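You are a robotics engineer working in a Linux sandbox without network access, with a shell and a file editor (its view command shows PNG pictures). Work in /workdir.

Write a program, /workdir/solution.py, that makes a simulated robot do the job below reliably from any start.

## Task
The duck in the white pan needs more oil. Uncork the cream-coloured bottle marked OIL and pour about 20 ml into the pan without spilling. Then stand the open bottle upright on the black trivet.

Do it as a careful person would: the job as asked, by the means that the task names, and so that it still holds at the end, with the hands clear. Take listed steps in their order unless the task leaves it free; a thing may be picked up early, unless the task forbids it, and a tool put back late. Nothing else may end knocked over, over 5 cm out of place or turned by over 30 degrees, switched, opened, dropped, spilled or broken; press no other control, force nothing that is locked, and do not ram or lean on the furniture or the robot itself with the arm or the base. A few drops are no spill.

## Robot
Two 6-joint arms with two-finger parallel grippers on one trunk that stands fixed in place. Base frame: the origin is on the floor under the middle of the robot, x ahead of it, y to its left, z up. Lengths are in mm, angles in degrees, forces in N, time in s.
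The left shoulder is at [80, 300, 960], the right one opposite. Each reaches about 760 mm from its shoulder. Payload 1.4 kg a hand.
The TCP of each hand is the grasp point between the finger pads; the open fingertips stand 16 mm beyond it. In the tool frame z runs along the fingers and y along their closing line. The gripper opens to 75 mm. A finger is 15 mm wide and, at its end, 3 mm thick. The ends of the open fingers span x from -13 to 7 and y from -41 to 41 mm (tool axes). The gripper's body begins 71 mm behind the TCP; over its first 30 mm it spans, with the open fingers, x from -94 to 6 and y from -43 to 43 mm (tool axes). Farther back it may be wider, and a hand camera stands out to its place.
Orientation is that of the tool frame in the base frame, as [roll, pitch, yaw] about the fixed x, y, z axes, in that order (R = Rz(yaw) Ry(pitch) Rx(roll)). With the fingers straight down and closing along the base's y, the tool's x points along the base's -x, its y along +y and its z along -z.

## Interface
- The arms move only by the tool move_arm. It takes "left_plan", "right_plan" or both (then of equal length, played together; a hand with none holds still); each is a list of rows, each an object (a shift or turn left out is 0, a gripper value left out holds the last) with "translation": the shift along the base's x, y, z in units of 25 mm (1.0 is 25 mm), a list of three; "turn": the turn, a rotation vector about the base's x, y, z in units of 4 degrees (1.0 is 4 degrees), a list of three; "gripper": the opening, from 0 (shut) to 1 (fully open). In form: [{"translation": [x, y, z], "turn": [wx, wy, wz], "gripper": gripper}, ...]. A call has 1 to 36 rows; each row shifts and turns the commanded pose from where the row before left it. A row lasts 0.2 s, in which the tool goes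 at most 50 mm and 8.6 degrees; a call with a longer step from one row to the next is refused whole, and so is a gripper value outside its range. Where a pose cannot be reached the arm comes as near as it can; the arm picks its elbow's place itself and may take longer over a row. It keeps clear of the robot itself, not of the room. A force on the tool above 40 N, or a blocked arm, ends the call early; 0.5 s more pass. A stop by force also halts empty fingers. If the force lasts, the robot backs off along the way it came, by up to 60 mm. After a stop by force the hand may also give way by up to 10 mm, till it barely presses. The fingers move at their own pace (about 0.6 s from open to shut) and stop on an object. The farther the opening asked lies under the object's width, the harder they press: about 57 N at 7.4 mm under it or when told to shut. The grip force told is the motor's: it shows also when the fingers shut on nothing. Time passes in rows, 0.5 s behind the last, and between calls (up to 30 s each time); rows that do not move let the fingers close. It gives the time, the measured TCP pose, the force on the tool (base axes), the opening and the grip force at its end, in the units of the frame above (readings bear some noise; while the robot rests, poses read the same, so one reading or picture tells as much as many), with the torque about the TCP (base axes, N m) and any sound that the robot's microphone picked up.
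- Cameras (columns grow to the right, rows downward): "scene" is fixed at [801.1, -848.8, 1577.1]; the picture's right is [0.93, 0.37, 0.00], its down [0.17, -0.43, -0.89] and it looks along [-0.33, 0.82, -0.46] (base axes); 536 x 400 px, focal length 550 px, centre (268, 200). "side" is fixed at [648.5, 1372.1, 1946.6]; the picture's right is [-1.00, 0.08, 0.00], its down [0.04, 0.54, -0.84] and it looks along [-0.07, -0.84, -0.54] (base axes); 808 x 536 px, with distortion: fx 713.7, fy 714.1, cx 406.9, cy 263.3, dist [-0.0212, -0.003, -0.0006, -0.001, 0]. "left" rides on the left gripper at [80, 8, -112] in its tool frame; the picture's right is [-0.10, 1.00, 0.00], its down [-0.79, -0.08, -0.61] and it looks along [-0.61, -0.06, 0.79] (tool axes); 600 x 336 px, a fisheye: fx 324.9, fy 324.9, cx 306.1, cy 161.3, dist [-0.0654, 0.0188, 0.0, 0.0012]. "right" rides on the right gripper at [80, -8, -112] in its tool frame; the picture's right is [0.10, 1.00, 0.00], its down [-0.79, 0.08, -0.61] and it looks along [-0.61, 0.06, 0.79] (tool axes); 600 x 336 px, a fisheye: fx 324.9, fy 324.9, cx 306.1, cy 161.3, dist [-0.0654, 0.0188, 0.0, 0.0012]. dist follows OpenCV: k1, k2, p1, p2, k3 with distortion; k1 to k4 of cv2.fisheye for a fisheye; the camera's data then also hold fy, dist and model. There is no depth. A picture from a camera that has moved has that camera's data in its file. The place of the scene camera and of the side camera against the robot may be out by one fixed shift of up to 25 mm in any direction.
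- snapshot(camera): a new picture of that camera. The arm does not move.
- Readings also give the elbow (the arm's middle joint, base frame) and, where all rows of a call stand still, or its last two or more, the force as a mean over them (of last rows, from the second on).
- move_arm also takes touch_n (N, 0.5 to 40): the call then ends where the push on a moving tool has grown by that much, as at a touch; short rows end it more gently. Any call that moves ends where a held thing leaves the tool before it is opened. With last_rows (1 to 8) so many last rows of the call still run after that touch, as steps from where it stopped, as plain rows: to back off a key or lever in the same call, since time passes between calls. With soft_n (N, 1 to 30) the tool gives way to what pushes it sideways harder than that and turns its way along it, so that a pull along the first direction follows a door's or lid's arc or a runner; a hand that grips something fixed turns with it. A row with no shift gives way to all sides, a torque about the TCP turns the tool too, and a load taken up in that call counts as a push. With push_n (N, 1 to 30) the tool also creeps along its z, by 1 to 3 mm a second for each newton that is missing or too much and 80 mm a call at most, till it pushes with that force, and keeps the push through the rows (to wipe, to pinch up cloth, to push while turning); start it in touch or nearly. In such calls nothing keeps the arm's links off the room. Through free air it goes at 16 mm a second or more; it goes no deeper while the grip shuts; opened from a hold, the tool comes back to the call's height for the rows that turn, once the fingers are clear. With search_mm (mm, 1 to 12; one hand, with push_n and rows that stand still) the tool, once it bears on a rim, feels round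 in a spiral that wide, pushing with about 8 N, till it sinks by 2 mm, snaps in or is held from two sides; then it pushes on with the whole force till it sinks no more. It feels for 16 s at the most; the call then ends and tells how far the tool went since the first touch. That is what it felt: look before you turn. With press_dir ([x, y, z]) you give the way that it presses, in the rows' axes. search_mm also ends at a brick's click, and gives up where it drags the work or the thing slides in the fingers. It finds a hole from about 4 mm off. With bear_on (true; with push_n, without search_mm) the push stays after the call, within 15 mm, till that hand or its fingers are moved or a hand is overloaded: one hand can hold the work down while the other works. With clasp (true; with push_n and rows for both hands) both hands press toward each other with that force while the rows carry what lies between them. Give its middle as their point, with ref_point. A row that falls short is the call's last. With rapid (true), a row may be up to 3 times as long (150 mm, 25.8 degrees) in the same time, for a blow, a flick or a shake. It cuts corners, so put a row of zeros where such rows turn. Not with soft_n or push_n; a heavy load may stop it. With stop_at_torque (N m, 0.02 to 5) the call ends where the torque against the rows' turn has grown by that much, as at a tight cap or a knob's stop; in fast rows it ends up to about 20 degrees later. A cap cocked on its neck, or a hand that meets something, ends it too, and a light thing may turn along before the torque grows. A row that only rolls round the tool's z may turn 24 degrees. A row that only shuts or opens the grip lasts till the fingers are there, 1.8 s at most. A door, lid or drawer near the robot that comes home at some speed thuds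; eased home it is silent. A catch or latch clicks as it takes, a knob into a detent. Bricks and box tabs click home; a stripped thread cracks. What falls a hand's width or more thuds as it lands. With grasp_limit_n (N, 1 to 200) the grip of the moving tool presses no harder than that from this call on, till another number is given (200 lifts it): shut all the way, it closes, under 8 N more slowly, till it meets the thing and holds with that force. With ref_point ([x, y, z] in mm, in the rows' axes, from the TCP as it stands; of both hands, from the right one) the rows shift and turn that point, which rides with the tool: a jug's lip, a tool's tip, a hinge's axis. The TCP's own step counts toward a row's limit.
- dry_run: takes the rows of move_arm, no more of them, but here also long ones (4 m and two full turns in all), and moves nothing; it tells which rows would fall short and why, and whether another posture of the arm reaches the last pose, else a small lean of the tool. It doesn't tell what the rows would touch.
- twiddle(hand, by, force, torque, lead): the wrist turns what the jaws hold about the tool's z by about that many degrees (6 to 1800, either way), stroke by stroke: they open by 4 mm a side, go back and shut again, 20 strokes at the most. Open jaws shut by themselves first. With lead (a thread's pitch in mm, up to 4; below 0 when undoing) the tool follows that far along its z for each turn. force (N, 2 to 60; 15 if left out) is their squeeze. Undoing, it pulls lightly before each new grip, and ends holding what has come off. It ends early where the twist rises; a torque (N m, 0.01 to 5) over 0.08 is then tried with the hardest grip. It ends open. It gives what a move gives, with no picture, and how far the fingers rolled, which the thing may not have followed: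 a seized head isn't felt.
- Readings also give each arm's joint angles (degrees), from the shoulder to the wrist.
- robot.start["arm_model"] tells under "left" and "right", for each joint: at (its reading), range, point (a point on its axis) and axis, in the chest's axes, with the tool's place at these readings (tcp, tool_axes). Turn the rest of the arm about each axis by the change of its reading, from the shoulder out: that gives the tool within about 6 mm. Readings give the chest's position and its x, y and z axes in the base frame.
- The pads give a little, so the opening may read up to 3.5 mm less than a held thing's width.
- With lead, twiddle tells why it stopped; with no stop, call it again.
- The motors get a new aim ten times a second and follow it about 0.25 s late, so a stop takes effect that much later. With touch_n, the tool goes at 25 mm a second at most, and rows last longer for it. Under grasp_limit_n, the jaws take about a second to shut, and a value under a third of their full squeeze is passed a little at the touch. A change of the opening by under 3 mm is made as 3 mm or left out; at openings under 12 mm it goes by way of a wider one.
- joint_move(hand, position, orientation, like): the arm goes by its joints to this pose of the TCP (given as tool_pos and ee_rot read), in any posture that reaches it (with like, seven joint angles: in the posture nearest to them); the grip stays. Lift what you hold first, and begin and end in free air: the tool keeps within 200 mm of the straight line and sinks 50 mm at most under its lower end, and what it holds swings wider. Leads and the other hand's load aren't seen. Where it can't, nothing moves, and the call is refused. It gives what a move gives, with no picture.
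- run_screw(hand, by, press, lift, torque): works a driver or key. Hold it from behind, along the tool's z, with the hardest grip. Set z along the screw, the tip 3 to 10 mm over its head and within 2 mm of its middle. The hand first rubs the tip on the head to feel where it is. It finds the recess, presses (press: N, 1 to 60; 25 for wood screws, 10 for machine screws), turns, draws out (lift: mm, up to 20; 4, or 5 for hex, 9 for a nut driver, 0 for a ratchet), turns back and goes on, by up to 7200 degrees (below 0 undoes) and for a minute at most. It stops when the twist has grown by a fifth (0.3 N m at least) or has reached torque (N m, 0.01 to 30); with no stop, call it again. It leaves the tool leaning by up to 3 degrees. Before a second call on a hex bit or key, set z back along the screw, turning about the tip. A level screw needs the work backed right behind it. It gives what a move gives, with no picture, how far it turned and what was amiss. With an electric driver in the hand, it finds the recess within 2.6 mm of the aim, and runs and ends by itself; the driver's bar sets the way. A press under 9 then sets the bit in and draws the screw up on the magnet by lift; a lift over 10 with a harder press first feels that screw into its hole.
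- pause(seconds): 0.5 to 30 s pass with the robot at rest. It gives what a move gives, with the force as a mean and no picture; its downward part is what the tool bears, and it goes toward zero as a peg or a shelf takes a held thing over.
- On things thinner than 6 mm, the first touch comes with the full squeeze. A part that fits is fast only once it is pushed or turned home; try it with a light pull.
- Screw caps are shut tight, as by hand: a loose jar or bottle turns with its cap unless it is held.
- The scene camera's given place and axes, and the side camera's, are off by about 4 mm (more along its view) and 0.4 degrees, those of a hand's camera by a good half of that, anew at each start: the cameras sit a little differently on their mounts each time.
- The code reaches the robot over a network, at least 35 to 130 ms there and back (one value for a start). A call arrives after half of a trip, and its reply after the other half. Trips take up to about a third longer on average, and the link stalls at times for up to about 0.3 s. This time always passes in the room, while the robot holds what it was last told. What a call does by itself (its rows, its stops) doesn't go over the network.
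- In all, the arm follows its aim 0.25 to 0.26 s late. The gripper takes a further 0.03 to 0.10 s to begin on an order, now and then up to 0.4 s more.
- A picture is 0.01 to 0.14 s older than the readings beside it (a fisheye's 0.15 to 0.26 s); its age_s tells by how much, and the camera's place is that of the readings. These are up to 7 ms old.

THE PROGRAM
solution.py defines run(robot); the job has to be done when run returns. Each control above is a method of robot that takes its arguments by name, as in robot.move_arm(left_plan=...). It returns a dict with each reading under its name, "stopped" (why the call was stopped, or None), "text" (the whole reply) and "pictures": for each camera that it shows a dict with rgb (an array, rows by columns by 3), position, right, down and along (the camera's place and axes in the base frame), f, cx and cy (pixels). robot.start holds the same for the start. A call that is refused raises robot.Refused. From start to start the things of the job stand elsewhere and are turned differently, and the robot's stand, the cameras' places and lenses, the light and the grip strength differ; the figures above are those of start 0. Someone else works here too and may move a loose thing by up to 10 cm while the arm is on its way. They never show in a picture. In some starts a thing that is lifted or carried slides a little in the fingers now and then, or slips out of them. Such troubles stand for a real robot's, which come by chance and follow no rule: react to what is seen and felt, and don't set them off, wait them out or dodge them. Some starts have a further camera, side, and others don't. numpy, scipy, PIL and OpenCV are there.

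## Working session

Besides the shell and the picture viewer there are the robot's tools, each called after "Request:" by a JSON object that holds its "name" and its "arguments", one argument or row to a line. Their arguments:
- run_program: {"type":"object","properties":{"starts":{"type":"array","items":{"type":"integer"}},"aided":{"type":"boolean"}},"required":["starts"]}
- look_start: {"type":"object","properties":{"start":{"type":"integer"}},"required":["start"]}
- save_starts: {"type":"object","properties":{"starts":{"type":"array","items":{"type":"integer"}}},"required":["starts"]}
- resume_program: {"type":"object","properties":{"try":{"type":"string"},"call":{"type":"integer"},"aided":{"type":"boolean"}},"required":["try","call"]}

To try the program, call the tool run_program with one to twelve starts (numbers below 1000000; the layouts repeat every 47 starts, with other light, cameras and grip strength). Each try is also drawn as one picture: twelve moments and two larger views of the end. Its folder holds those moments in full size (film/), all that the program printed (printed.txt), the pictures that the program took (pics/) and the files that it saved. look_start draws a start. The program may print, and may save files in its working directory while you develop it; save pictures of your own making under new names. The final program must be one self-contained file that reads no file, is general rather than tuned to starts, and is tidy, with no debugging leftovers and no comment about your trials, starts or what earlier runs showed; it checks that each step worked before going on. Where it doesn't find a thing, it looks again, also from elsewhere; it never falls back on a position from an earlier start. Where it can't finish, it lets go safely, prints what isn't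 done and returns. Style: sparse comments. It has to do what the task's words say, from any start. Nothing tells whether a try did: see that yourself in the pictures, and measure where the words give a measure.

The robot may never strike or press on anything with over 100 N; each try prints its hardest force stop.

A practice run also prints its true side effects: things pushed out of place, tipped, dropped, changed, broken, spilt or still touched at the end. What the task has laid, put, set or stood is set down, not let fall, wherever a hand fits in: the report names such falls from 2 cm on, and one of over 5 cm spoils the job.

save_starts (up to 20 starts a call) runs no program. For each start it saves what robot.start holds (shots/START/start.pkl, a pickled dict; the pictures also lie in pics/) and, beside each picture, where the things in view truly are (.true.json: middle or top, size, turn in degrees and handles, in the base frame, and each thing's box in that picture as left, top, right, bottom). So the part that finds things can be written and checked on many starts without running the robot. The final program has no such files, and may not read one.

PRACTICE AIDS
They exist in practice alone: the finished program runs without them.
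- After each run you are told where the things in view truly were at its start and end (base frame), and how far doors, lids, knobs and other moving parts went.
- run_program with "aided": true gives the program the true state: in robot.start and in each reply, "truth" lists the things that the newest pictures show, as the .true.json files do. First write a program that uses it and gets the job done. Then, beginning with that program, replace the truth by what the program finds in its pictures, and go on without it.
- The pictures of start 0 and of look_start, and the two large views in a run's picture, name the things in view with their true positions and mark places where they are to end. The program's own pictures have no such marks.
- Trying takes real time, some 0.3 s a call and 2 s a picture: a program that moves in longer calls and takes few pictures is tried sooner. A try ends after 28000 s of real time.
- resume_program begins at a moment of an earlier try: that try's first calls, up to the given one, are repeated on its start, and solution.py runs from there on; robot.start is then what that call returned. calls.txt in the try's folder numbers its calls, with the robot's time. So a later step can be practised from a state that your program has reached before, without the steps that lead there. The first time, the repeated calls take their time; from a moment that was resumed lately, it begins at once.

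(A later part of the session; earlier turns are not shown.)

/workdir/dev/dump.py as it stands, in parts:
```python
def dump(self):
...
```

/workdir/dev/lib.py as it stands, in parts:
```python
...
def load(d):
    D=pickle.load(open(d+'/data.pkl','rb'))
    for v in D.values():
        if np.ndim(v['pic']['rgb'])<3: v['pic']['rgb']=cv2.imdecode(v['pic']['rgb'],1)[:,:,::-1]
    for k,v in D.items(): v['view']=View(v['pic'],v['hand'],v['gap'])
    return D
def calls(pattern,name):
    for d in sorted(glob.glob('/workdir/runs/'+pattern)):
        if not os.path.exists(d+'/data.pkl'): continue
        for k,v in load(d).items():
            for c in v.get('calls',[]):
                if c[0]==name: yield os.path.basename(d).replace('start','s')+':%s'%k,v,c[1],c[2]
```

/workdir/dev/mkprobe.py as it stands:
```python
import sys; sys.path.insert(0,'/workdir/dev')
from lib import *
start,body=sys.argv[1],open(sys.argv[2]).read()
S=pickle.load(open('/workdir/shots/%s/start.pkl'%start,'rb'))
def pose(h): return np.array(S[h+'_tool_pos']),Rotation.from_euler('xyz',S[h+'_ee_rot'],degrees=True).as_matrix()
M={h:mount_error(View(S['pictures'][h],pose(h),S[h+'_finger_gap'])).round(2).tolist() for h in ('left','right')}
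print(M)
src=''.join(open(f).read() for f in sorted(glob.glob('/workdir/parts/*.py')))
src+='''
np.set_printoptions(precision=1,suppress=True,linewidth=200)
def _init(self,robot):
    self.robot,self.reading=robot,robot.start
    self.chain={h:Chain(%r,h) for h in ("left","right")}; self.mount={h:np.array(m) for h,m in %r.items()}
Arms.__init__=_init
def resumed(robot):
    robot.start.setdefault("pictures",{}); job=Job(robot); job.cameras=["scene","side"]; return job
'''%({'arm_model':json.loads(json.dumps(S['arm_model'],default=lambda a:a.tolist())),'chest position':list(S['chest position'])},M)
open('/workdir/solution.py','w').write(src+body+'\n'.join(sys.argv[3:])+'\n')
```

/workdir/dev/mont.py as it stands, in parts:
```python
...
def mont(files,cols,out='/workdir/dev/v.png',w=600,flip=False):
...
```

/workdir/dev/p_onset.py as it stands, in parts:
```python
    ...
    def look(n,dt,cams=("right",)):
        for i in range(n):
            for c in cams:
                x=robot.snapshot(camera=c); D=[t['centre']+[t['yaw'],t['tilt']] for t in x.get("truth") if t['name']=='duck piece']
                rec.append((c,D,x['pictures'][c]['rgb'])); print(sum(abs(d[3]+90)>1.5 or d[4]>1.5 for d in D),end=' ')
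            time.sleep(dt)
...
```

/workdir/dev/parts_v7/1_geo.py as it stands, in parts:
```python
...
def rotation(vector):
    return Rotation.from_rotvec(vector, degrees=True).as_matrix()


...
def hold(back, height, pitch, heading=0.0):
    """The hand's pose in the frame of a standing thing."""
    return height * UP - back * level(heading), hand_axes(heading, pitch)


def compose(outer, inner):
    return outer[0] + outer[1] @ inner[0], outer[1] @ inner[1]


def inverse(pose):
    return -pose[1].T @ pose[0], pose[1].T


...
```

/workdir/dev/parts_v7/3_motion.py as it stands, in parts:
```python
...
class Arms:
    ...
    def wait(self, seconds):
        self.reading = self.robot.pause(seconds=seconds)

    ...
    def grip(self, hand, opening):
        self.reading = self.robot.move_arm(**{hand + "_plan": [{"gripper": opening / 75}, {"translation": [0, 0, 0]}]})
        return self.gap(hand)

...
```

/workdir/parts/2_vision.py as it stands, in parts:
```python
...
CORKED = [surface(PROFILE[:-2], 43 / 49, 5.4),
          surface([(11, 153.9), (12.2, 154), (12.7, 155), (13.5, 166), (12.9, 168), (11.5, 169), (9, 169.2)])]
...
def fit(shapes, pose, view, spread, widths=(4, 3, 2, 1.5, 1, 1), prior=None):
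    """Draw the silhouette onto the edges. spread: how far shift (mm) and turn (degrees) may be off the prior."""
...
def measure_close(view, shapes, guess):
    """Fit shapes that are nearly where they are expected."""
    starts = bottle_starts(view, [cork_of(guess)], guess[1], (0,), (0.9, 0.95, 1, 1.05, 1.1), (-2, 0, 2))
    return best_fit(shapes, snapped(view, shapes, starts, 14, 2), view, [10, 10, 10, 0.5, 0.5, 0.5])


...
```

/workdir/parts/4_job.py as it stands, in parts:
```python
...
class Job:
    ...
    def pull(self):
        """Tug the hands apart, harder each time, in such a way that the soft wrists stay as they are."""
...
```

View /workdir/dev/v.png

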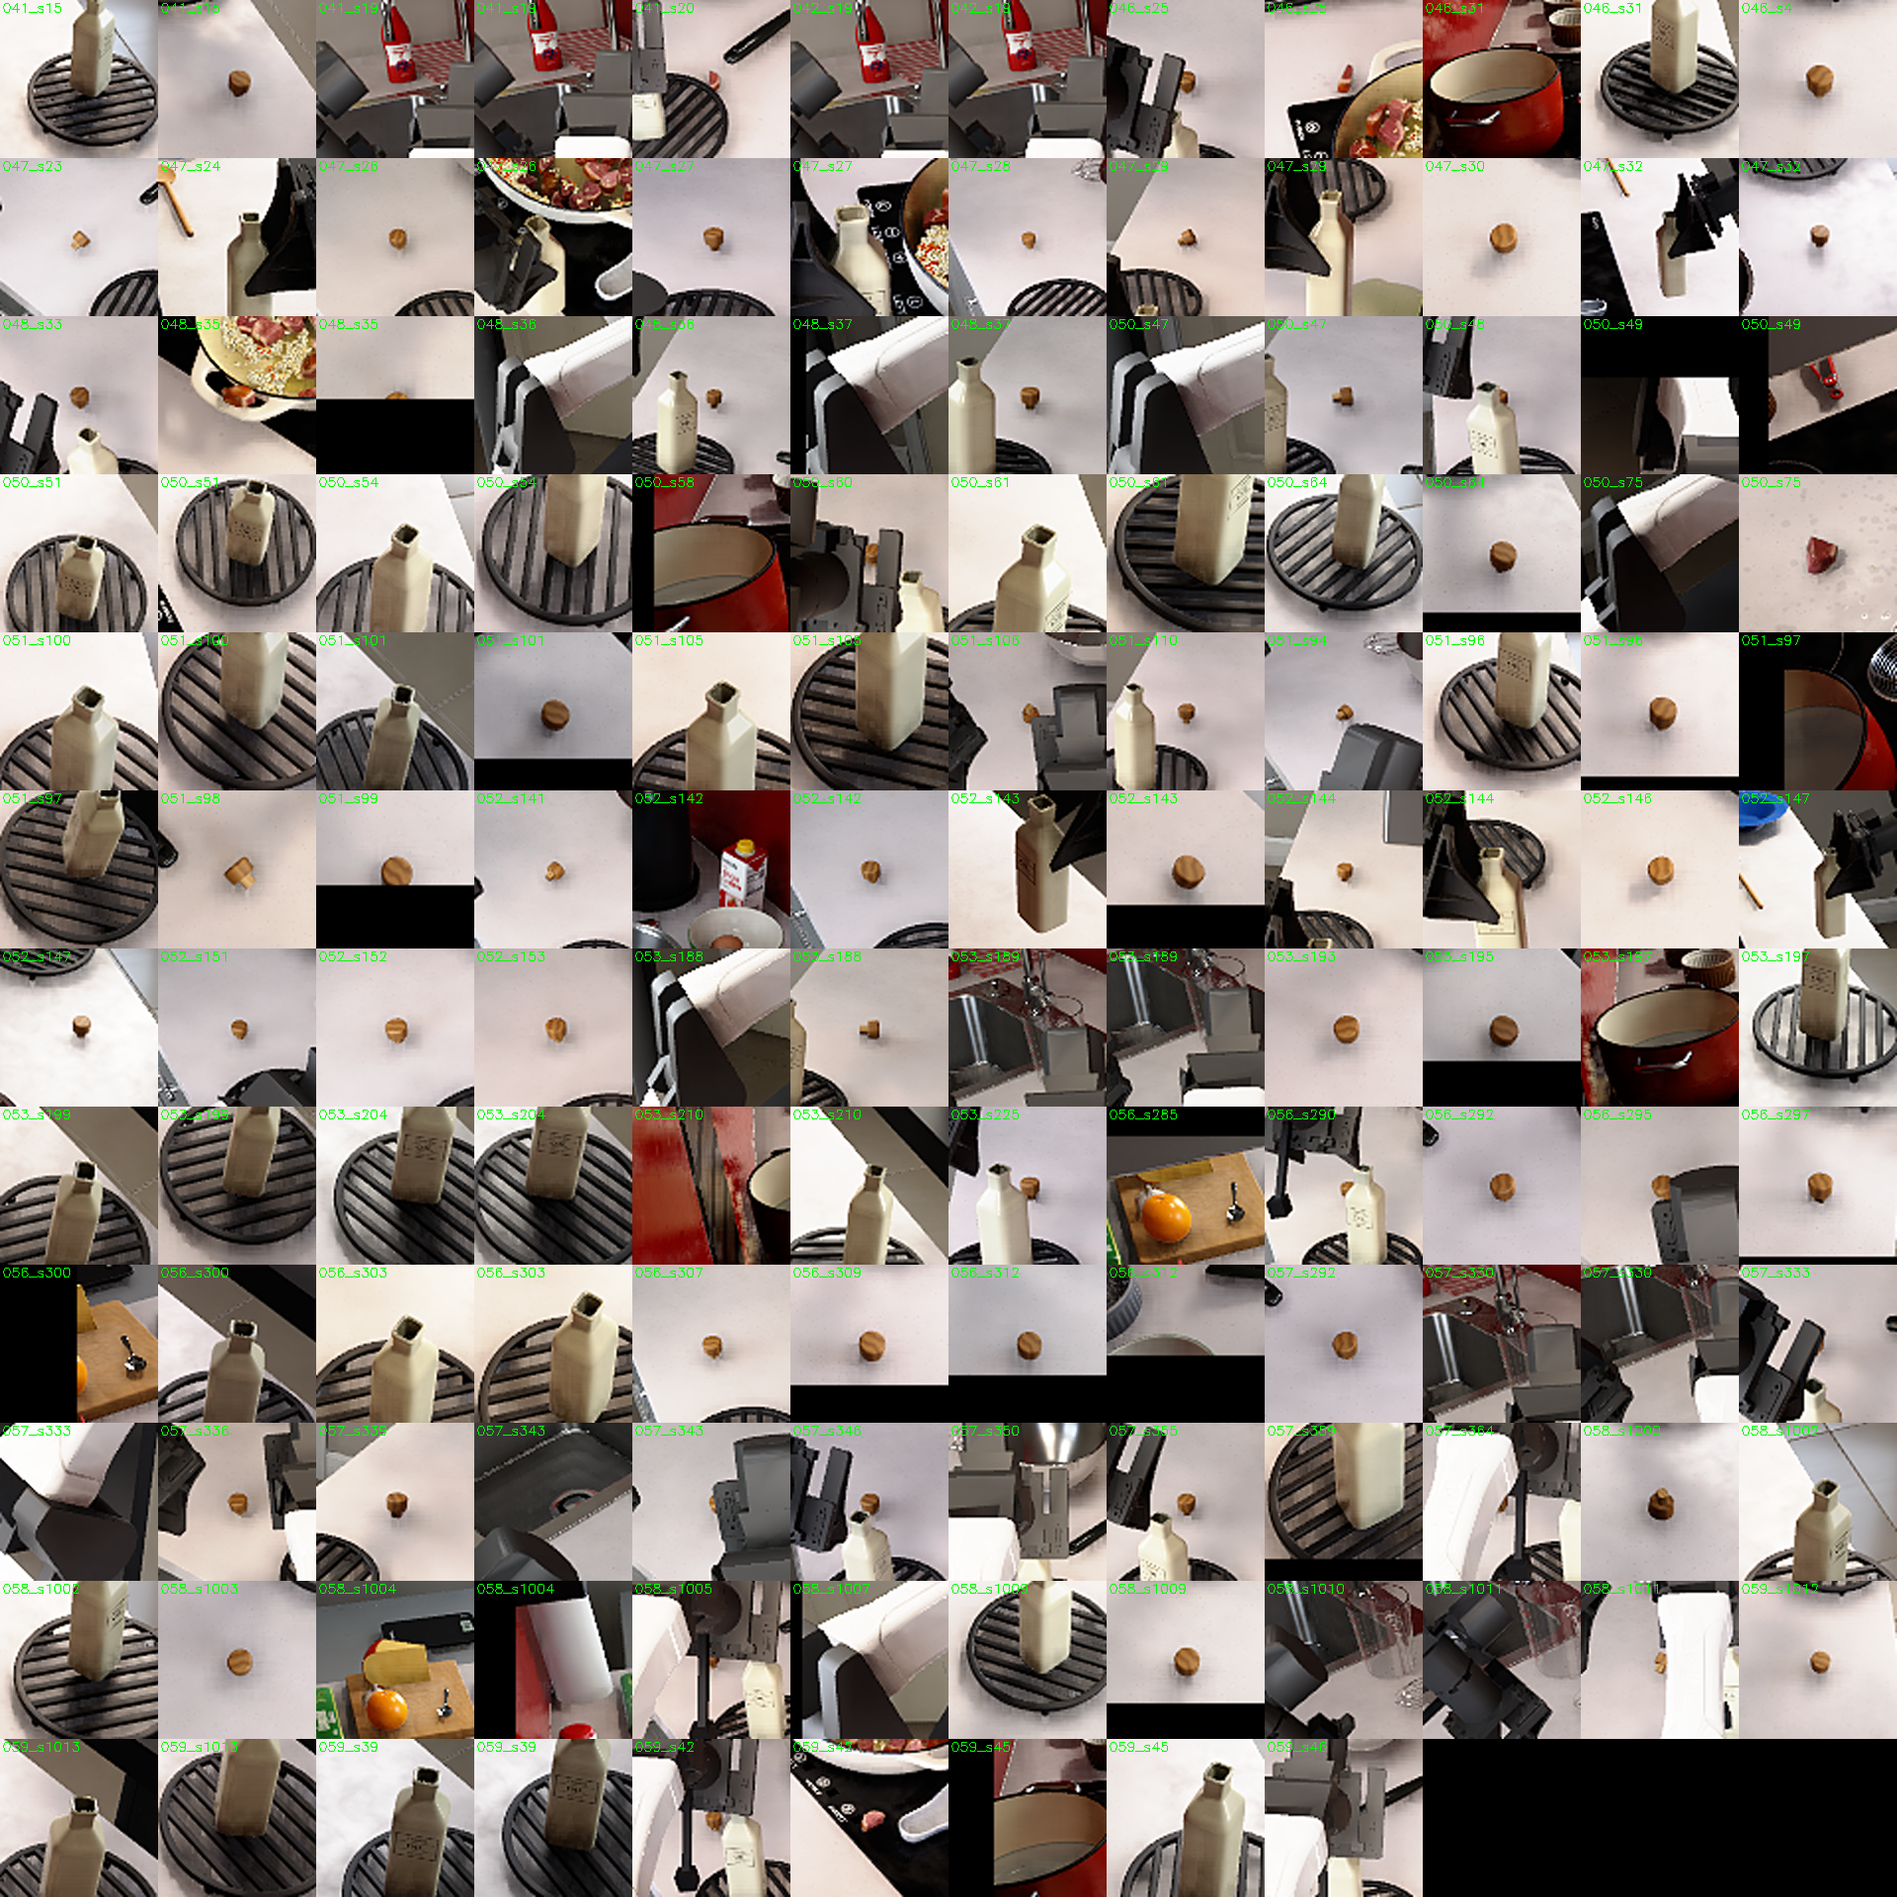

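```bash
cd /workdir && tail -22 runs/070_start43/calls.txt | tr '\n' ';'
cat > solution.py <<'E'
import numpy as np, time, pickle
def run(robot):
    rec=[]
    for i in range(26):
        x=robot.snapshot(camera="right"); D=[t['centre']+[t['yaw'],t['tilt']] for t in x.get("truth") if t['name']=='duck piece']
        rec.append(("right",D,x['pictures']["right"]['rgb']))
    print(robot.pause(seconds=0.5)['t'])
    pickle.dump(rec,open("rec.pkl","wb"))
E
```

```text
279 183.9 s move_arm;280 184.0 s snapshot;281 184.5 s snapshot;282 185.0 s snapshot;283 185.5 s snapshot;284 187.2 s move_arm;285 187.3 s snapshot;286 188.0 s snapshot;287 188.8 s snapshot;288 189.5 s snapshot;289 190.3 s snapshot;290 191.1 s snapshot;291 191.8 s snapshot;292 192.6 s snapshot;293 193.3 s snapshot;294 194.1 s snapshot;295 196.3 s move_arm;296 198.6 s move_arm;297 198.7 s snapshot;298 201.4 s snapshot;299 204.0 s snapshot;300 206.7 s snapshot;
```

Request:
{"name": "resume_program", "arguments": {
  "try": "070_start43",
  "call": 289,
  "aided": true
}}

```text
start 43: the program ran to its end; ended at 196 s after 27 calls; force stops 0; side effects: oil tipped; oil is still touched; picture: runs/072_start43/film.png
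truly, at the start (base frame, mm): oil bottle middle [442.0, -184.0, 976.0], turned -162.0 degrees; shallow casserole pan middle [770.0, -60.0, 934.0], turned -90.0 degrees; trivet top [438.0, 134.0, 918.0], turned 41.0 degrees; trivet middle [438.0, 134.0, 909.0], turned 41.0 degrees; cork stopper middle [442.0, -184.0, 1055.0], turned -162.0 degrees; hob power key middle [624.0, 60.0, 905.0], slid to -0.0 (shut 0.0, open 2.0); top drawer unit drawer middle [640.0, 400.0, 777.0], slid to 0.0 (shut 0.0, open 635.0); slotted turner middle [758.0, 267.0, 916.0], turned -2.0 degrees; steel mixing bowl middle [715.0, 450.0, 950.0], turned -90.0 degrees; minus key middle [624.0, 15.0, 905.0], slid to -0.0 (shut 0.0, open 2.0)
truly, at the end (base frame, mm): oil bottle middle [764.0, -143.0, 1044.0], turned -152.0 degrees; shallow casserole pan middle [770.0, -60.0, 934.0], turned -90.0 degrees; trivet top [438.0, 134.0, 918.0], turned 41.0 degrees; duck piece middle [760.0, -152.0, 925.0], turned -88.0 degrees; duck piece middle [767.0, -127.0, 919.0], turned -111.0 degrees; duck piece middle [729.0, -146.0, 922.0], turned -89.0 degrees; duck piece middle [774.0, -174.0, 924.0], turned -90.0 degrees; duck piece middle [720.0, -104.0, 923.0], turned -104.0 degrees; duck piece middle [788.0, -105.0, 924.0], turned -90.0 degrees; duck piece middle [792.0, -151.0, 919.0], turned -92.0 degrees; duck piece middle [704.0, -158.0, 924.0], turned -90.0 degrees; duck piece middle [765.0, -92.0, 922.0], turned -107.0 degrees; duck piece middle [720.0, -168.0, 921.0], turned -90.0 degrees; duck piece middle [811.0, -134.0, 924.0], turned -43.0 degrees; duck piece middle [804.0, -166.0, 924.0], turned -94.0 degrees; duck piece middle [692.0, -94.0, 926.0], turned -65.0 degrees
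truly, parts that move: hob power key slides from 0 (shut) to 2 (open) mm: -0 at the start, -0 to -0 on the way, -0 at the end; top drawer unit drawer slides from 0 (shut) to 635 (open) mm: 0 at the start, 0 to 0 on the way, 0 at the end; minus key slides from 0 (shut) to 2 (open) mm: -0 at the start, -0 to -0 on the way, -0 at the end
195.9
```

```bash
cd /workdir/dev && python - <<'E'
from lib import *
R=pickle.load(open('/workdir/runs/072_start43/rec.pkl','rb'))
F=[cv2.GaussianBlur(np.asarray(r[2])[:,300:,2::-1].astype(np.float32),(0,0),0.8) for r in R]
ch=[np.mean(np.abs(b-a).max(-1)>14) for a,b in zip(F,F[1:])]
print(np.round(np.array(ch)*1000))
k=next(i for i,c in enumerate(ch) if c>0.004); ims=[]
for i in range(max(k-2,0),k+6):
    d=np.abs(F[i+1]-F[i]).max(-1); im=F[i+1]*0.6; im[d>12]=(0,255,0)
    im=np.rot90(im.astype(np.uint8),-1).copy(); cv2.putText(im,str(i+1),(3,18),0,0.6,(255,0,255),2); ims.append(im)
mont(ims,4,w=400)
E
```

```text
[545.   1.   0. 686. 499.  15.  16. 487.  37. 225.  31.  74.  69. 487.  43. 526. 678. 524. 121.  89. 290. 307. 418.  54. 448.]
```

View /workdir/dev/v.png

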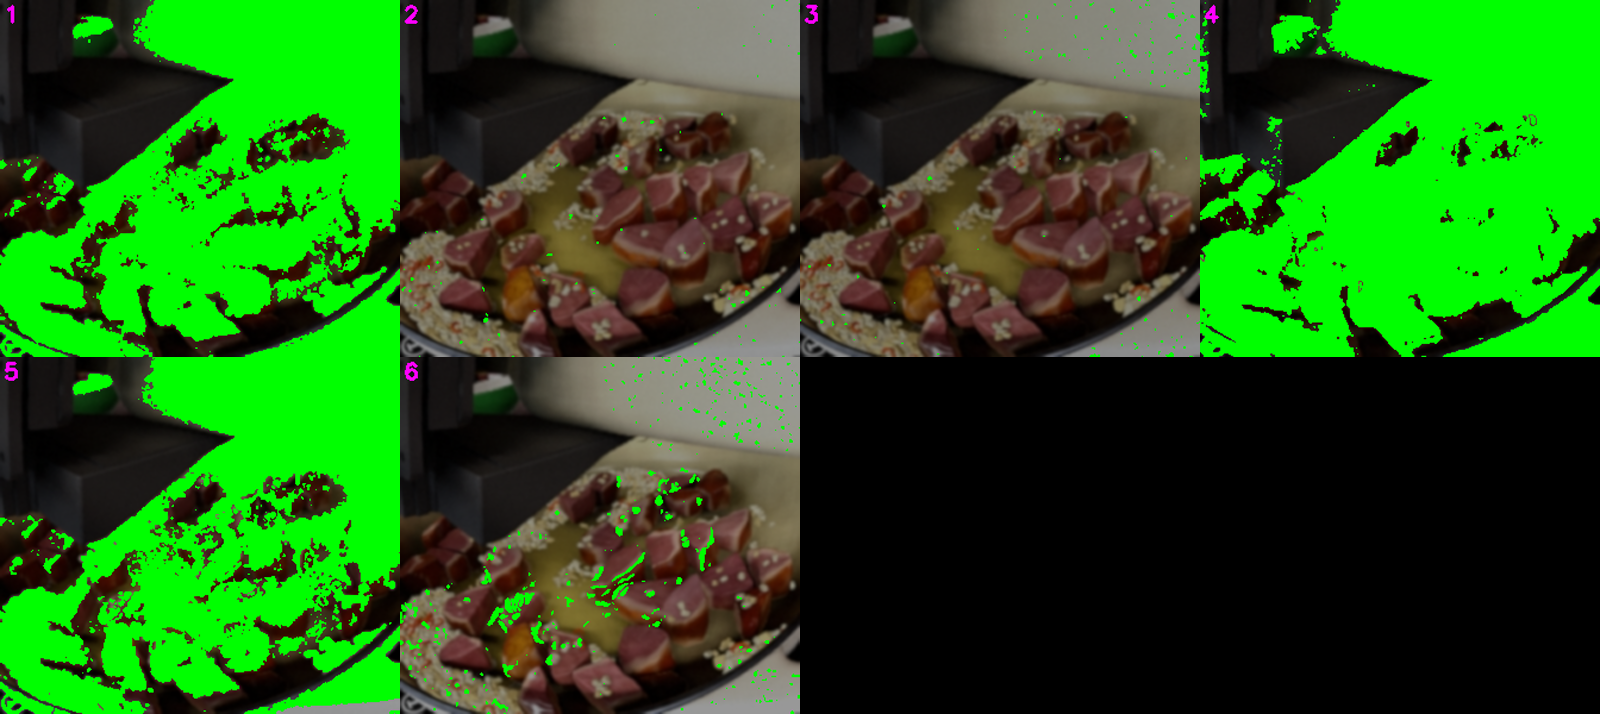

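```bash
cd /workdir/dev && python - <<'E'
from lib import *
R=pickle.load(open('/workdir/runs/072_start43/rec.pkl','rb'))
F=[np.log(cv2.GaussianBlur(np.asarray(r[2])[:,300:,2::-1].astype(np.float32),(0,0),0.8)+15) for r in R]
ims=[]
for i in range(0,6):
    d=F[i+1]-F[i]; d=np.abs(d-cv2.GaussianBlur(d,(0,0),10)).max(-1); im=(np.exp(F[i+1])-15)*0.7; im[d>0.09]=(0,255,0)
    im=np.rot90(im.astype(np.uint8),-1)[80:].copy(); cv2.putText(im,str(i+1),(3,18),0,0.6,(255,0,255),2); ims.append(im)
mont(ims,3,w=520)
for i,r in enumerate(R[:10]): print(i,[[int(x) for x in d] for d in r[1] if abs(d[3]+90)>0.5 or d[4]>0.5])
E
```

```text
0 []
1 []
2 []
3 []
4 [[761, -121, 919, -90, 1], [806, -118, 923, -89, 0], [765, -92, 922, -91, 0]]
5 [[765, -92, 922, -91, 0], [806, -118, 923, -89, 0]]
6 [[761, -122, 918, -89, 0], [765, -93, 922, -91, 0], [806, -118, 923, -89, 0]]
7 [[766, -93, 923, -91, 1], [807, -119, 924, -88, 1], [689, -104, 923, -91, 0]]
8 [[766, -93, 922, -92, 0], [807, -120, 924, -88, 1]]
9 [[767, -94, 922, -92, 1], [807, -121, 923, -87, 0], [689, -104, 923, -91, 0]]
```

View /workdir/dev/v.png

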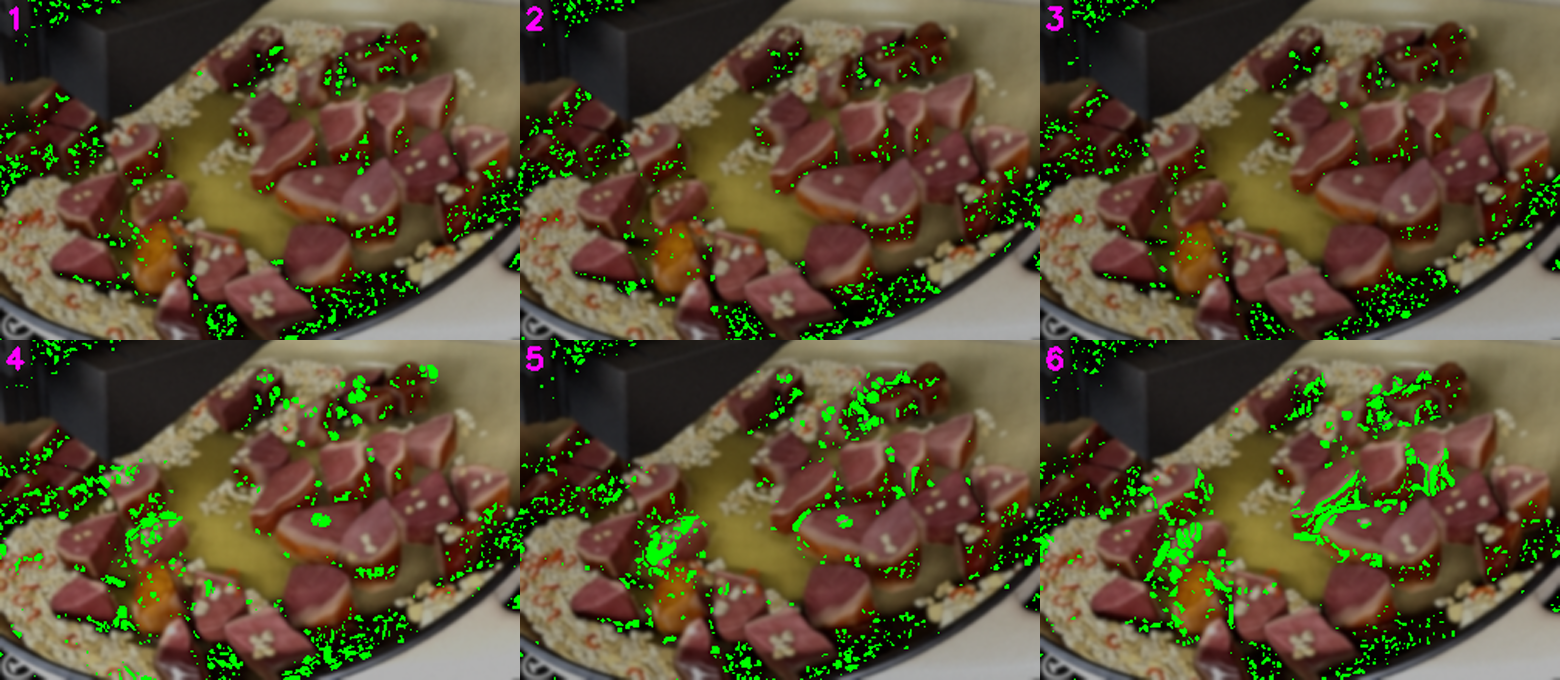

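```bash
cd /workdir && cat > dev/p_dump.py <<'E'
import numpy as np
from scipy.spatial.transform import Rotation as Ro
def run(robot):
    S={'x':robot.start}
    def axes(): return Ro.from_euler('xyz',S['x']['right_ee_rot'],degrees=True).as_matrix()
    def move(shift=(0,0,0),turn=(0,0,0),n=2):
        row={'translation':(np.array(shift)/25/n).tolist(),'turn':(np.array(turn)/4/n).tolist()}
        S['x']=x=robot.move_arm(right_plan=[row]*n+[{'translation':[0,0,0]}])
        if x['stopped']: print(x['stopped'])
    p=lambda:np.array(S['x']['right_tool_pos'])
    move((0,0,max(0,1130-p()[2])),n=3)
    move(np.array([500,-230,1120])-p(),n=12)
    move(turn=-85*axes()[:,2],n=14); move((0,0,1010-p()[2]),n=5)
    for i in range(3): move(turn=-15*axes()[:,2],n=8)
    S['x']=robot.pause(seconds=7); print(S['x']['right_finger_gap'],p())
    move((0,0,100),n=4); move(turn=130*axes()[:,2],n=20)
E
cp dev/p_dump.py solution.py
cat > dev/t77.py <<'E'
import sys,glob,os
for d in sorted(sum([glob.glob('/workdir/runs/'+g) for g in sys.argv[1:]],[])):
    C=[l.split() for l in open(d+'/calls.txt') if l[0].isdigit()]; K=''.join(c[3][0] for c in C)
    p=K.rindex('p'); f=K.index('sssssmsssssm'); before=[i for i in range(f) if K[i]=='m'][-5]
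    print(os.path.basename(d),'before',C[before][0],K[before-6:f+1],'after',C[p+1][0],'steps',K[f:p].count('m'))
E
python dev/t77.py '059*'
```

```text
059_start1012 before 72 ssmsssmmssmmmss after 362 steps 46
059_start1013 before 70 ssmsssmmssmmmss after 264 steps 30
059_start39 before 117 ssmsssmmssmmmss after 299 steps 28
059_start40 before 67 ssmsssmmssmmmss after 225 steps 24
059_start41 before 93 ssmsssmmssmmmss after 300 steps 33
059_start42 before 68 ssmsssmmssmmmss after 262 steps 30
059_start43 before 74 ssmsssmmssmmmss after 286 steps 33
059_start44 before 126 ssmsssmmssmmmss after 302 steps 27
059_start45 before 143 ssmsssmmssmmmss after 343 steps 31
059_start46 before 72 ssmsssmmssmmmss after 260 steps 29
```

Request:
{"name": "resume_program", "arguments": {
  "try": "059_start42",
  "call": 262
}}

```text
start 42: the program ran to its end; ended at 175 s after 10 calls; force stops 0; side effects: spilled 69 ml or g; oil is still touched; something was spilt; picture: runs/073_start42/film.png
truly, at the start (base frame, mm): oil bottle middle [477.0, -104.0, 976.0], turned -32.0 degrees; shallow casserole pan middle [770.0, -60.0, 934.0], turned -90.0 degrees; trivet top [440.0, 187.0, 918.0], turned 89.0 degrees; trivet middle [440.0, 187.0, 909.0], turned 89.0 degrees; hob power key middle [624.0, 60.0, 905.0], slid to -0.0 (shut 0.0, open 2.0); cork stopper middle [477.0, -104.0, 1055.0], turned -32.0 degrees; top drawer unit drawer middle [640.0, 400.0, 777.0], slid to 0.0 (shut 0.0, open 635.0); slotted turner middle [758.0, 267.0, 916.0], turned -2.0 degrees; steel mixing bowl middle [715.0, 450.0, 950.0], turned -90.0 degrees
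truly, at the end (base frame, mm): oil bottle middle [495.0, -228.0, 1102.0], turned -85.0 degrees; shallow casserole pan middle [770.0, -60.0, 934.0], turned -90.0 degrees; trivet top [440.0, 187.0, 918.0], turned 89.0 degrees; right zone key middle [624.0, -200.0, 905.0], slid to -0.0 (shut 0.0, open 2.0); middle zone key middle [624.0, -145.0, 905.0], slid to -0.0 (shut 0.0, open 2.0); trivet middle [440.0, 187.0, 909.0], turned 89.0 degrees; left zone key middle [624.0, -90.0, 905.0], slid to -0.0 (shut 0.0, open 2.0); duck piece middle [705.0, -151.0, 924.0], turned 94.0 degrees; duck piece middle [695.0, -112.0, 918.0], turned -89.0 degrees; cork stopper middle [463.0, 394.0, 913.0], turned 99.0 degrees; duck piece middle [682.0, -67.0, 926.0], turned -41.0 degrees; duck piece middle [738.0, -174.0, 918.0], turned 165.0 degrees; duck piece middle [722.0, -121.0, 921.0], turned 129.0 degrees; plus key middle [624.0, -25.0, 905.0], slid to -0.0 (shut 0.0, open 2.0); spoon rest middle [743.0, -275.0, 915.0], turned -89.0 degrees; duck piece middle [730.0, -92.0, 922.0], turned -9.0 degrees
truly, parts that move: hob power key slides from 0 (shut) to 2 (open) mm: -0 at the start, -0 to -0 on the way, -0 at the end; top drawer unit drawer slides from 0 (shut) to 635 (open) mm: 0 at the start, 0 to 0 on the way, 0 at the end; middle zone key slides from 0 (shut) to 2 (open) mm: -0 at the start, -0 to -0 on the way, -0 at the end; right zone key slides from 0 (shut) to 2 (open) mm: -0 at the start, -0 to -0 on the way, -0 at the end; left zone key slides from 0 (shut) to 2 (open) mm: -0 at the start, -0 to -0 on the way, -0 at the end; plus key slides from 0 (shut) to 2 (open) mm: -0 at the start, -0 to -0 on the way, -0 at the end; minus key slides from 0 (shut) to 2 (open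) mm: -0 at the start, -0 to -0 on the way, -0 at the end; top pan drawer unit pan drawer slides from 0 (shut) to 635 (open) mm: 0 at the start, 0 to 0 on the way, 0 at the end
48.4 [ 495.5 -233.7 1014.7]
```

Request:
{"name": "resume_program", "arguments": {
  "try": "059_start42",
  "call": 68
}}

```text
start 42: the program ran to its end; ended at 113 s after 10 calls; force stops 0; side effects: spilled 88 ml or g; oil is still touched; something was spilt; picture: runs/074_start42/film.png
truly, at the start (base frame, mm): oil bottle middle [477.0, -104.0, 976.0], turned -32.0 degrees; shallow casserole pan middle [770.0, -60.0, 934.0], turned -90.0 degrees; trivet top [440.0, 187.0, 918.0], turned 89.0 degrees; trivet middle [440.0, 187.0, 909.0], turned 89.0 degrees; hob power key middle [624.0, 60.0, 905.0], slid to -0.0 (shut 0.0, open 2.0); cork stopper middle [477.0, -104.0, 1055.0], turned -32.0 degrees; top drawer unit drawer middle [640.0, 400.0, 777.0], slid to 0.0 (shut 0.0, open 635.0); slotted turner middle [758.0, 267.0, 916.0], turned -2.0 degrees; steel mixing bowl middle [715.0, 450.0, 950.0], turned -90.0 degrees
truly, at the end (base frame, mm): oil bottle middle [498.0, -220.0, 1108.0], turned -82.0 degrees; shallow casserole pan middle [770.0, -60.0, 934.0], turned -90.0 degrees; trivet top [440.0, 187.0, 918.0], turned 89.0 degrees; right zone key middle [624.0, -200.0, 905.0], slid to -0.0 (shut 0.0, open 2.0); middle zone key middle [624.0, -145.0, 905.0], slid to -0.0 (shut 0.0, open 2.0); trivet middle [440.0, 187.0, 909.0], turned 89.0 degrees; left zone key middle [624.0, -90.0, 905.0], slid to -0.0 (shut 0.0, open 2.0); duck piece middle [680.0, -140.0, 921.0], turned -90.0 degrees; duck piece middle [704.0, -158.0, 924.0], turned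 -90.0 degrees; duck piece middle [665.0, -86.0, 921.0], turned -90.0 degrees; duck piece middle [690.0, -104.0, 923.0], turned -90.0 degrees; duck piece middle [720.0, -168.0, 921.0], turned -90.0 degrees; duck piece middle [704.0, -120.0, 920.0], turned -90.0 degrees; cork stopper middle [463.0, 394.0, 913.0], turned 99.0 degrees; duck piece middle [728.0, -144.0, 922.0], turned -90.0 degrees; plus key middle [624.0, -25.0, 905.0], slid to -0.0 (shut 0.0, open 2.0)
truly, parts that move: hob power key slides from 0 (shut) to 2 (open) mm: -0 at the start, -0 to -0 on the way, -0 at the end; top drawer unit drawer slides from 0 (shut) to 635 (open) mm: 0 at the start, 0 to 0 on the way, 0 at the end; middle zone key slides from 0 (shut) to 2 (open) mm: -0 at the start, -0 to -0 on the way, -0 at the end; right zone key slides from 0 (shut) to 2 (open) mm: -0 at the start, -0 to -0 on the way, -0 at the end; left zone key slides from 0 (shut) to 2 (open) mm: -0 at the start, -0 to -0 on the way, -0 at the end; plus key slides from 0 (shut) to 2 (open) mm: -0 at the start, -0 to -0 on the way, -0 at the end; minus key slides from 0 (shut) to 2 (open) mm: -0 at the start, -0 to -0 on the way, -0 at the end
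48.4 [ 500.9 -225.8 1021. ]
```

```bash
cd /workdir && cat > dev/p_pull.py <<'E'
def run(robot):
    job=resumed(robot); arms=job.arms
    job.held=inverse(hold(*GRIP,90))
    def where():
        v=arms.look('left'); g=compose(v.hand,inverse(hold(*PINCH,90)))
        s,b=measure_close(v,CORKED,g); b=fit(CORKED,b,v,[10,10,10,3,3,3],(2,1.5,1,1,1))
        print('%.2f TCP'%s,compose(inverse((b[0],b[1]@rotation(90*UP))),v.hand)[0]); return b
    b=where()
    for _ in range(3):
        aim=compose(b,hold(*AIM,90))
        if np.linalg.norm(aim[0]-arms.pose('left')[0])<2.5: break
        arms.go(0.5,True,left=aim); b=where()
    job.cork=compose(inverse(arms.pose('left')),b); print('gap',arms.grip('left',0),arms.reading['left_grasp_force']); arms.look('left')
    _play=arms.play
    def play(paths,marks,**k):
        try: _play(paths,marks,**k)
        finally: print(int(max(marks)),arms.gap('left'),arms.reading['stopped'] or '',end=' | ')
    arms.play=play
    print(job.pull()); arms.wait(1); print('gap',arms.gap('left')); arms.look('left')
E
python dev/mkprobe.py 44 dev/p_pull.py "AIM=(0.5,167,42)"; grep -n "CORKED\|^BOTTLE\|^CORK" parts/2_vision.py | head; sed -n '/^def frustum/,/^CORKED/p' parts/2_vision.py | head -40; cd dev; timeout 500 python t74.py | cut -c1-200
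```

```text
{'left': [3.6, -3.2, -2.8], 'right': [2.4, -2.4, -0.8]}
117:BOTTLE = [surface(PROFILE, 43 / 49, 5.4)]
119:CORKED = [surface(PROFILE[:-2], 43 / 49, 5.4),
226:        return best_fit(CORKED, bottle_starts(view, corks, np.eye(3), range(0, 180, 30)), view, [10, 10, 4, 1, 1, 20])
228:    return best_fit(CORKED, starts, view, [25, 25, 25, 4, 4, 20])
252:    return best_fit(CORKED, snapped(view, CORKED, starts, 6, 1), view, [25, 25, 25, 3, 3, twist])
055_start236 deeper 0 moves 4 back 6.8 height 165.4 side -1.5 True ['14'] ['24.8'] ['24.8', '24.8']
056_start295 deeper 0 moves 1 back 5.6 height 167.0 side 0.7 False ['22'] ['24.7'] ['24.7', '0.0']
056_start312 deeper 0 moves 1 back 4.0 height 171.4 side 0.7 False ['10'] ['24.7'] ['24.7', '0.0']
057_start330 deeper 0 moves 1 back 5.7 height 168.5 side 1.6 False ['16'] ['24.8'] ['24.8', '0.0']
057_start330 deeper 2 moves 2 back 2.8 height 168.5 side -0.7 False ['18'] ['24.8'] ['24.8', '0.0']
057_start330 deeper 4 moves 1 back 0.6 height 167.9 side 2.0 True ['26'] ['24.8'] ['24.8', '24.8']
81 [  5.2 169.3   0.4] [0.9 1.3 0.8] [ 0 56 19  4  2]
---
[((18, 'True'), 15), ((22, 'True'), 11), ((26, 'True'), 10), ((24, 'True'), 10), ((14, 'True'), 9), ((20, 'True'), 8), ((16, 'True'), 8), ((28, 'True'), 2), ((30, 'True'), 2), ((10, 'True'), 1), ((12,
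050_start58 deeper 0 moves 2 back 5.4 height 168.9 side 0.2 True ['28'] ['25.1'] ['24.7', '24.7']
050_start68 deeper 0 moves 3 back 6.3 height 167.5 side -1.2 True ['22'] ['25.0'] ['24.6', '24.6']
053_start193 deeper 0 moves 1 back 5.5 height 169.5 side 0.4 True ['20'] ['24.8'] ['25.2', '25.2']
053_start207 deeper 0 moves 1 back 5.9 height 168.4 side 0.4 True ['26'] ['25.1'] ['24.8', '24.8']
053_start210 deeper 0 moves 1 back 6.7 height 171.5 side -0.7 True ['18'] ['24.5'] ['24.8', '24.8']
056_start295 deeper 2 moves 1 back 5.1 height 166.5 side 0.4 True ['30'] ['25.0'] ['24.7', '24.7']
056_start297 deeper 0 moves 1 back 5.6 height 171.1 side 0.0 True ['14'] ['24.5'] ['24.5', '24.8']
057_start355 deeper 0 moves 1 back 5.9 height 169.5 side 0.8 True ['28'] ['24.5'] ['24.8', '24.8']
```

Request:
{"name": "resume_program", "arguments": {
  "try": "059_start44",
  "call": 78
}}

```text
start 44: the program ran to its end; ended at 124 s after 19 calls; force stops 0; side effects: oil is still touched; oil/cap is still touched; picture: runs/075_start44/film.png
truly, at the start (base frame, mm): oil bottle middle [485.0, -102.0, 976.0], turned 115.0 degrees; shallow casserole pan middle [770.0, 40.0, 934.0], turned -90.0 degrees; trivet top [480.0, 192.0, 918.0], turned 63.0 degrees; trivet middle [480.0, 192.0, 909.0], turned 63.0 degrees; duck piece middle [668.0, 104.0, 924.0], turned -90.0 degrees; duck piece middle [698.0, 143.0, 924.0], turned -90.0 degrees; slotted turner middle [758.0, 367.0, 916.0], turned -2.0 degrees; cork stopper middle [485.0, -102.0, 1055.0], turned 115.0 degrees; duck piece middle [691.0, 106.0, 920.0], turned -90.0 degrees
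truly, at the end (base frame, mm): oil bottle middle [443.0, -128.0, 1085.0], turned -170.0 degrees; shallow casserole pan middle [770.0, 40.0, 934.0], turned -90.0 degrees; trivet top [480.0, 192.0, 918.0], turned 63.0 degrees; cork stopper middle [391.0, -94.0, 1203.0], turned -168.0 degrees; right zone key middle [624.0, -100.0, 905.0], slid to -0.0 (shut 0.0, open 2.0); middle zone key middle [624.0, -45.0, 905.0], slid to -0.0 (shut 0.0, open 2.0); left zone key middle [624.0, 10.0, 905.0], slid to -0.0 (shut 0.0, open 2.0); duck piece middle [680.0, -40.0, 921.0], turned -90.0 degrees; duck piece middle [665.0, 14.0, 921.0], turned -90.0 degrees; duck piece middle [704.0, -58.0, 924.0], turned -90.0 degrees; duck piece middle [690.0, -4.0, 923.0], turned -90.0 degrees; plus key middle [624.0, 75.0, 905.0], slid to -0.0 (shut 0.0, open 2.0); duck piece middle [704.0, -20.0, 920.0], turned -90.0 degrees; duck piece middle [685.0, 43.0, 919.0], turned -90.0 degrees; duck piece middle [728.0, -44.0, 922.0], turned -90.0 degrees; duck piece middle [709.0, 27.0, 918.0], turned -90.0 degrees
truly, parts that move: right zone key slides from 0 (shut) to 2 (open) mm: -0 at the start, -0 to -0 on the way, -0 at the end; middle zone key slides from 0 (shut) to 2 (open) mm: -0 at the start, -0 to -0 on the way, -0 at the end; left zone key slides from 0 (shut) to 2 (open) mm: -0 at the start, -0 to -0 on the way, -0 at the end; top pan drawer unit pan drawer slides from 0 (shut) to 635 (open) mm: 0 at the start, 0 to 0 on the way, 0 at the end; plus key slides from 0 (shut) to 2 (open) mm: -0 at the start, -0 to -0 on the way, -0 at the end
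0.55 TCP [ -7.9  -2.6 162.2]
0.50 TCP [ -0.8   0.6 166.1]
gap 25.0 53.1
4 25.0  | 10 25.0  | 12 25.0  | 14 25.0  | 16 25.0  | 18 25.0  | 20 25.0  | 22 25.0  | 24 25.0  | 26 24.8  | True
gap 24.8
```

```bash
cd /workdir && sed -n 105,125p parts/2_vision.py; cd dev; python - <<'E'
from lib import *
ims=[]
for d in ('075_start44','065_start44','064_start44'):
    F=sorted(glob.glob('/workdir/runs/%s/pics/*_left.png'%d)); print(F[-3:])
    for f in F[-2:]:
        im=cv2.imread(f)[60:300,180:420][::-1,::-1].copy(); cv2.putText(im,d[:3]+os.path.basename(f),(3,18),0,0.5,(0,255,0),1); ims.append(im)
mont(ims,3,w=480)
E
```

```text
    profile = np.array(profile, float)
    rings = np.vstack([np.linspace(a, b, int(np.linalg.norm(b - a) / 3) + 1, endpoint=False)
                       for a, b in zip(profile, profile[1:])] + [profile[-1]])
    angles = np.linspace(0, 2 * np.pi, 48, endpoint=False)
    section = np.column_stack([np.cos(angles), np.sin(angles), 0 * angles])
    section = section / (np.abs(section) ** power).sum(1, keepdims=True) ** (1 / power) * [1, aspect, 0]
    points = rings[:, :1, None] * section + rings[:, 1:, None] * UP
    return points, unit(np.cross(np.roll(points, -1, 1) - np.roll(points, 1, 1), np.gradient(points, axis=0)))


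PROFILE = [(20, 0), (22.5, 0.3), (24, 1.5), (24.5, 4), (24.5, 106), (23.7, 112), (20.8, 118), (11.3, 131),
           (11.2, 146), (12.5, 148), (12.5, 151), (12, 151.8), (10.5, 152)]
BOTTLE = [surface(PROFILE, 43 / 49, 5.4)]
SHOULDER = [surface([(24.5, 95)] + PROFILE[4:], 43 / 49, 5.4)]
CORKED = [surface(PROFILE[:-2], 43 / 49, 5.4),
          surface([(11, 153.9), (12.2, 154), (12.7, 155), (13.5, 166), (12.9, 168), (11.5, 169), (9, 169.2)])]


def outline(shapes, pose, view):
    """The visible points of the shapes' silhouette, their pixels and the normals in the picture."""
    eye, found = (view.eye - pose[0]) @ pose[1], []
['/workdir/runs/075_start44/pics/099_left.png', '/workdir/runs/075_start44/pics/101_left.png', '/workdir/runs/075_start44/pics/117_left.png']
['/workdir/runs/065_start44/pics/095_left.png', '/workdir/runs/065_start44/pics/097_left.png']
['/workdir/runs/064_start44/pics/095_left.png']
```

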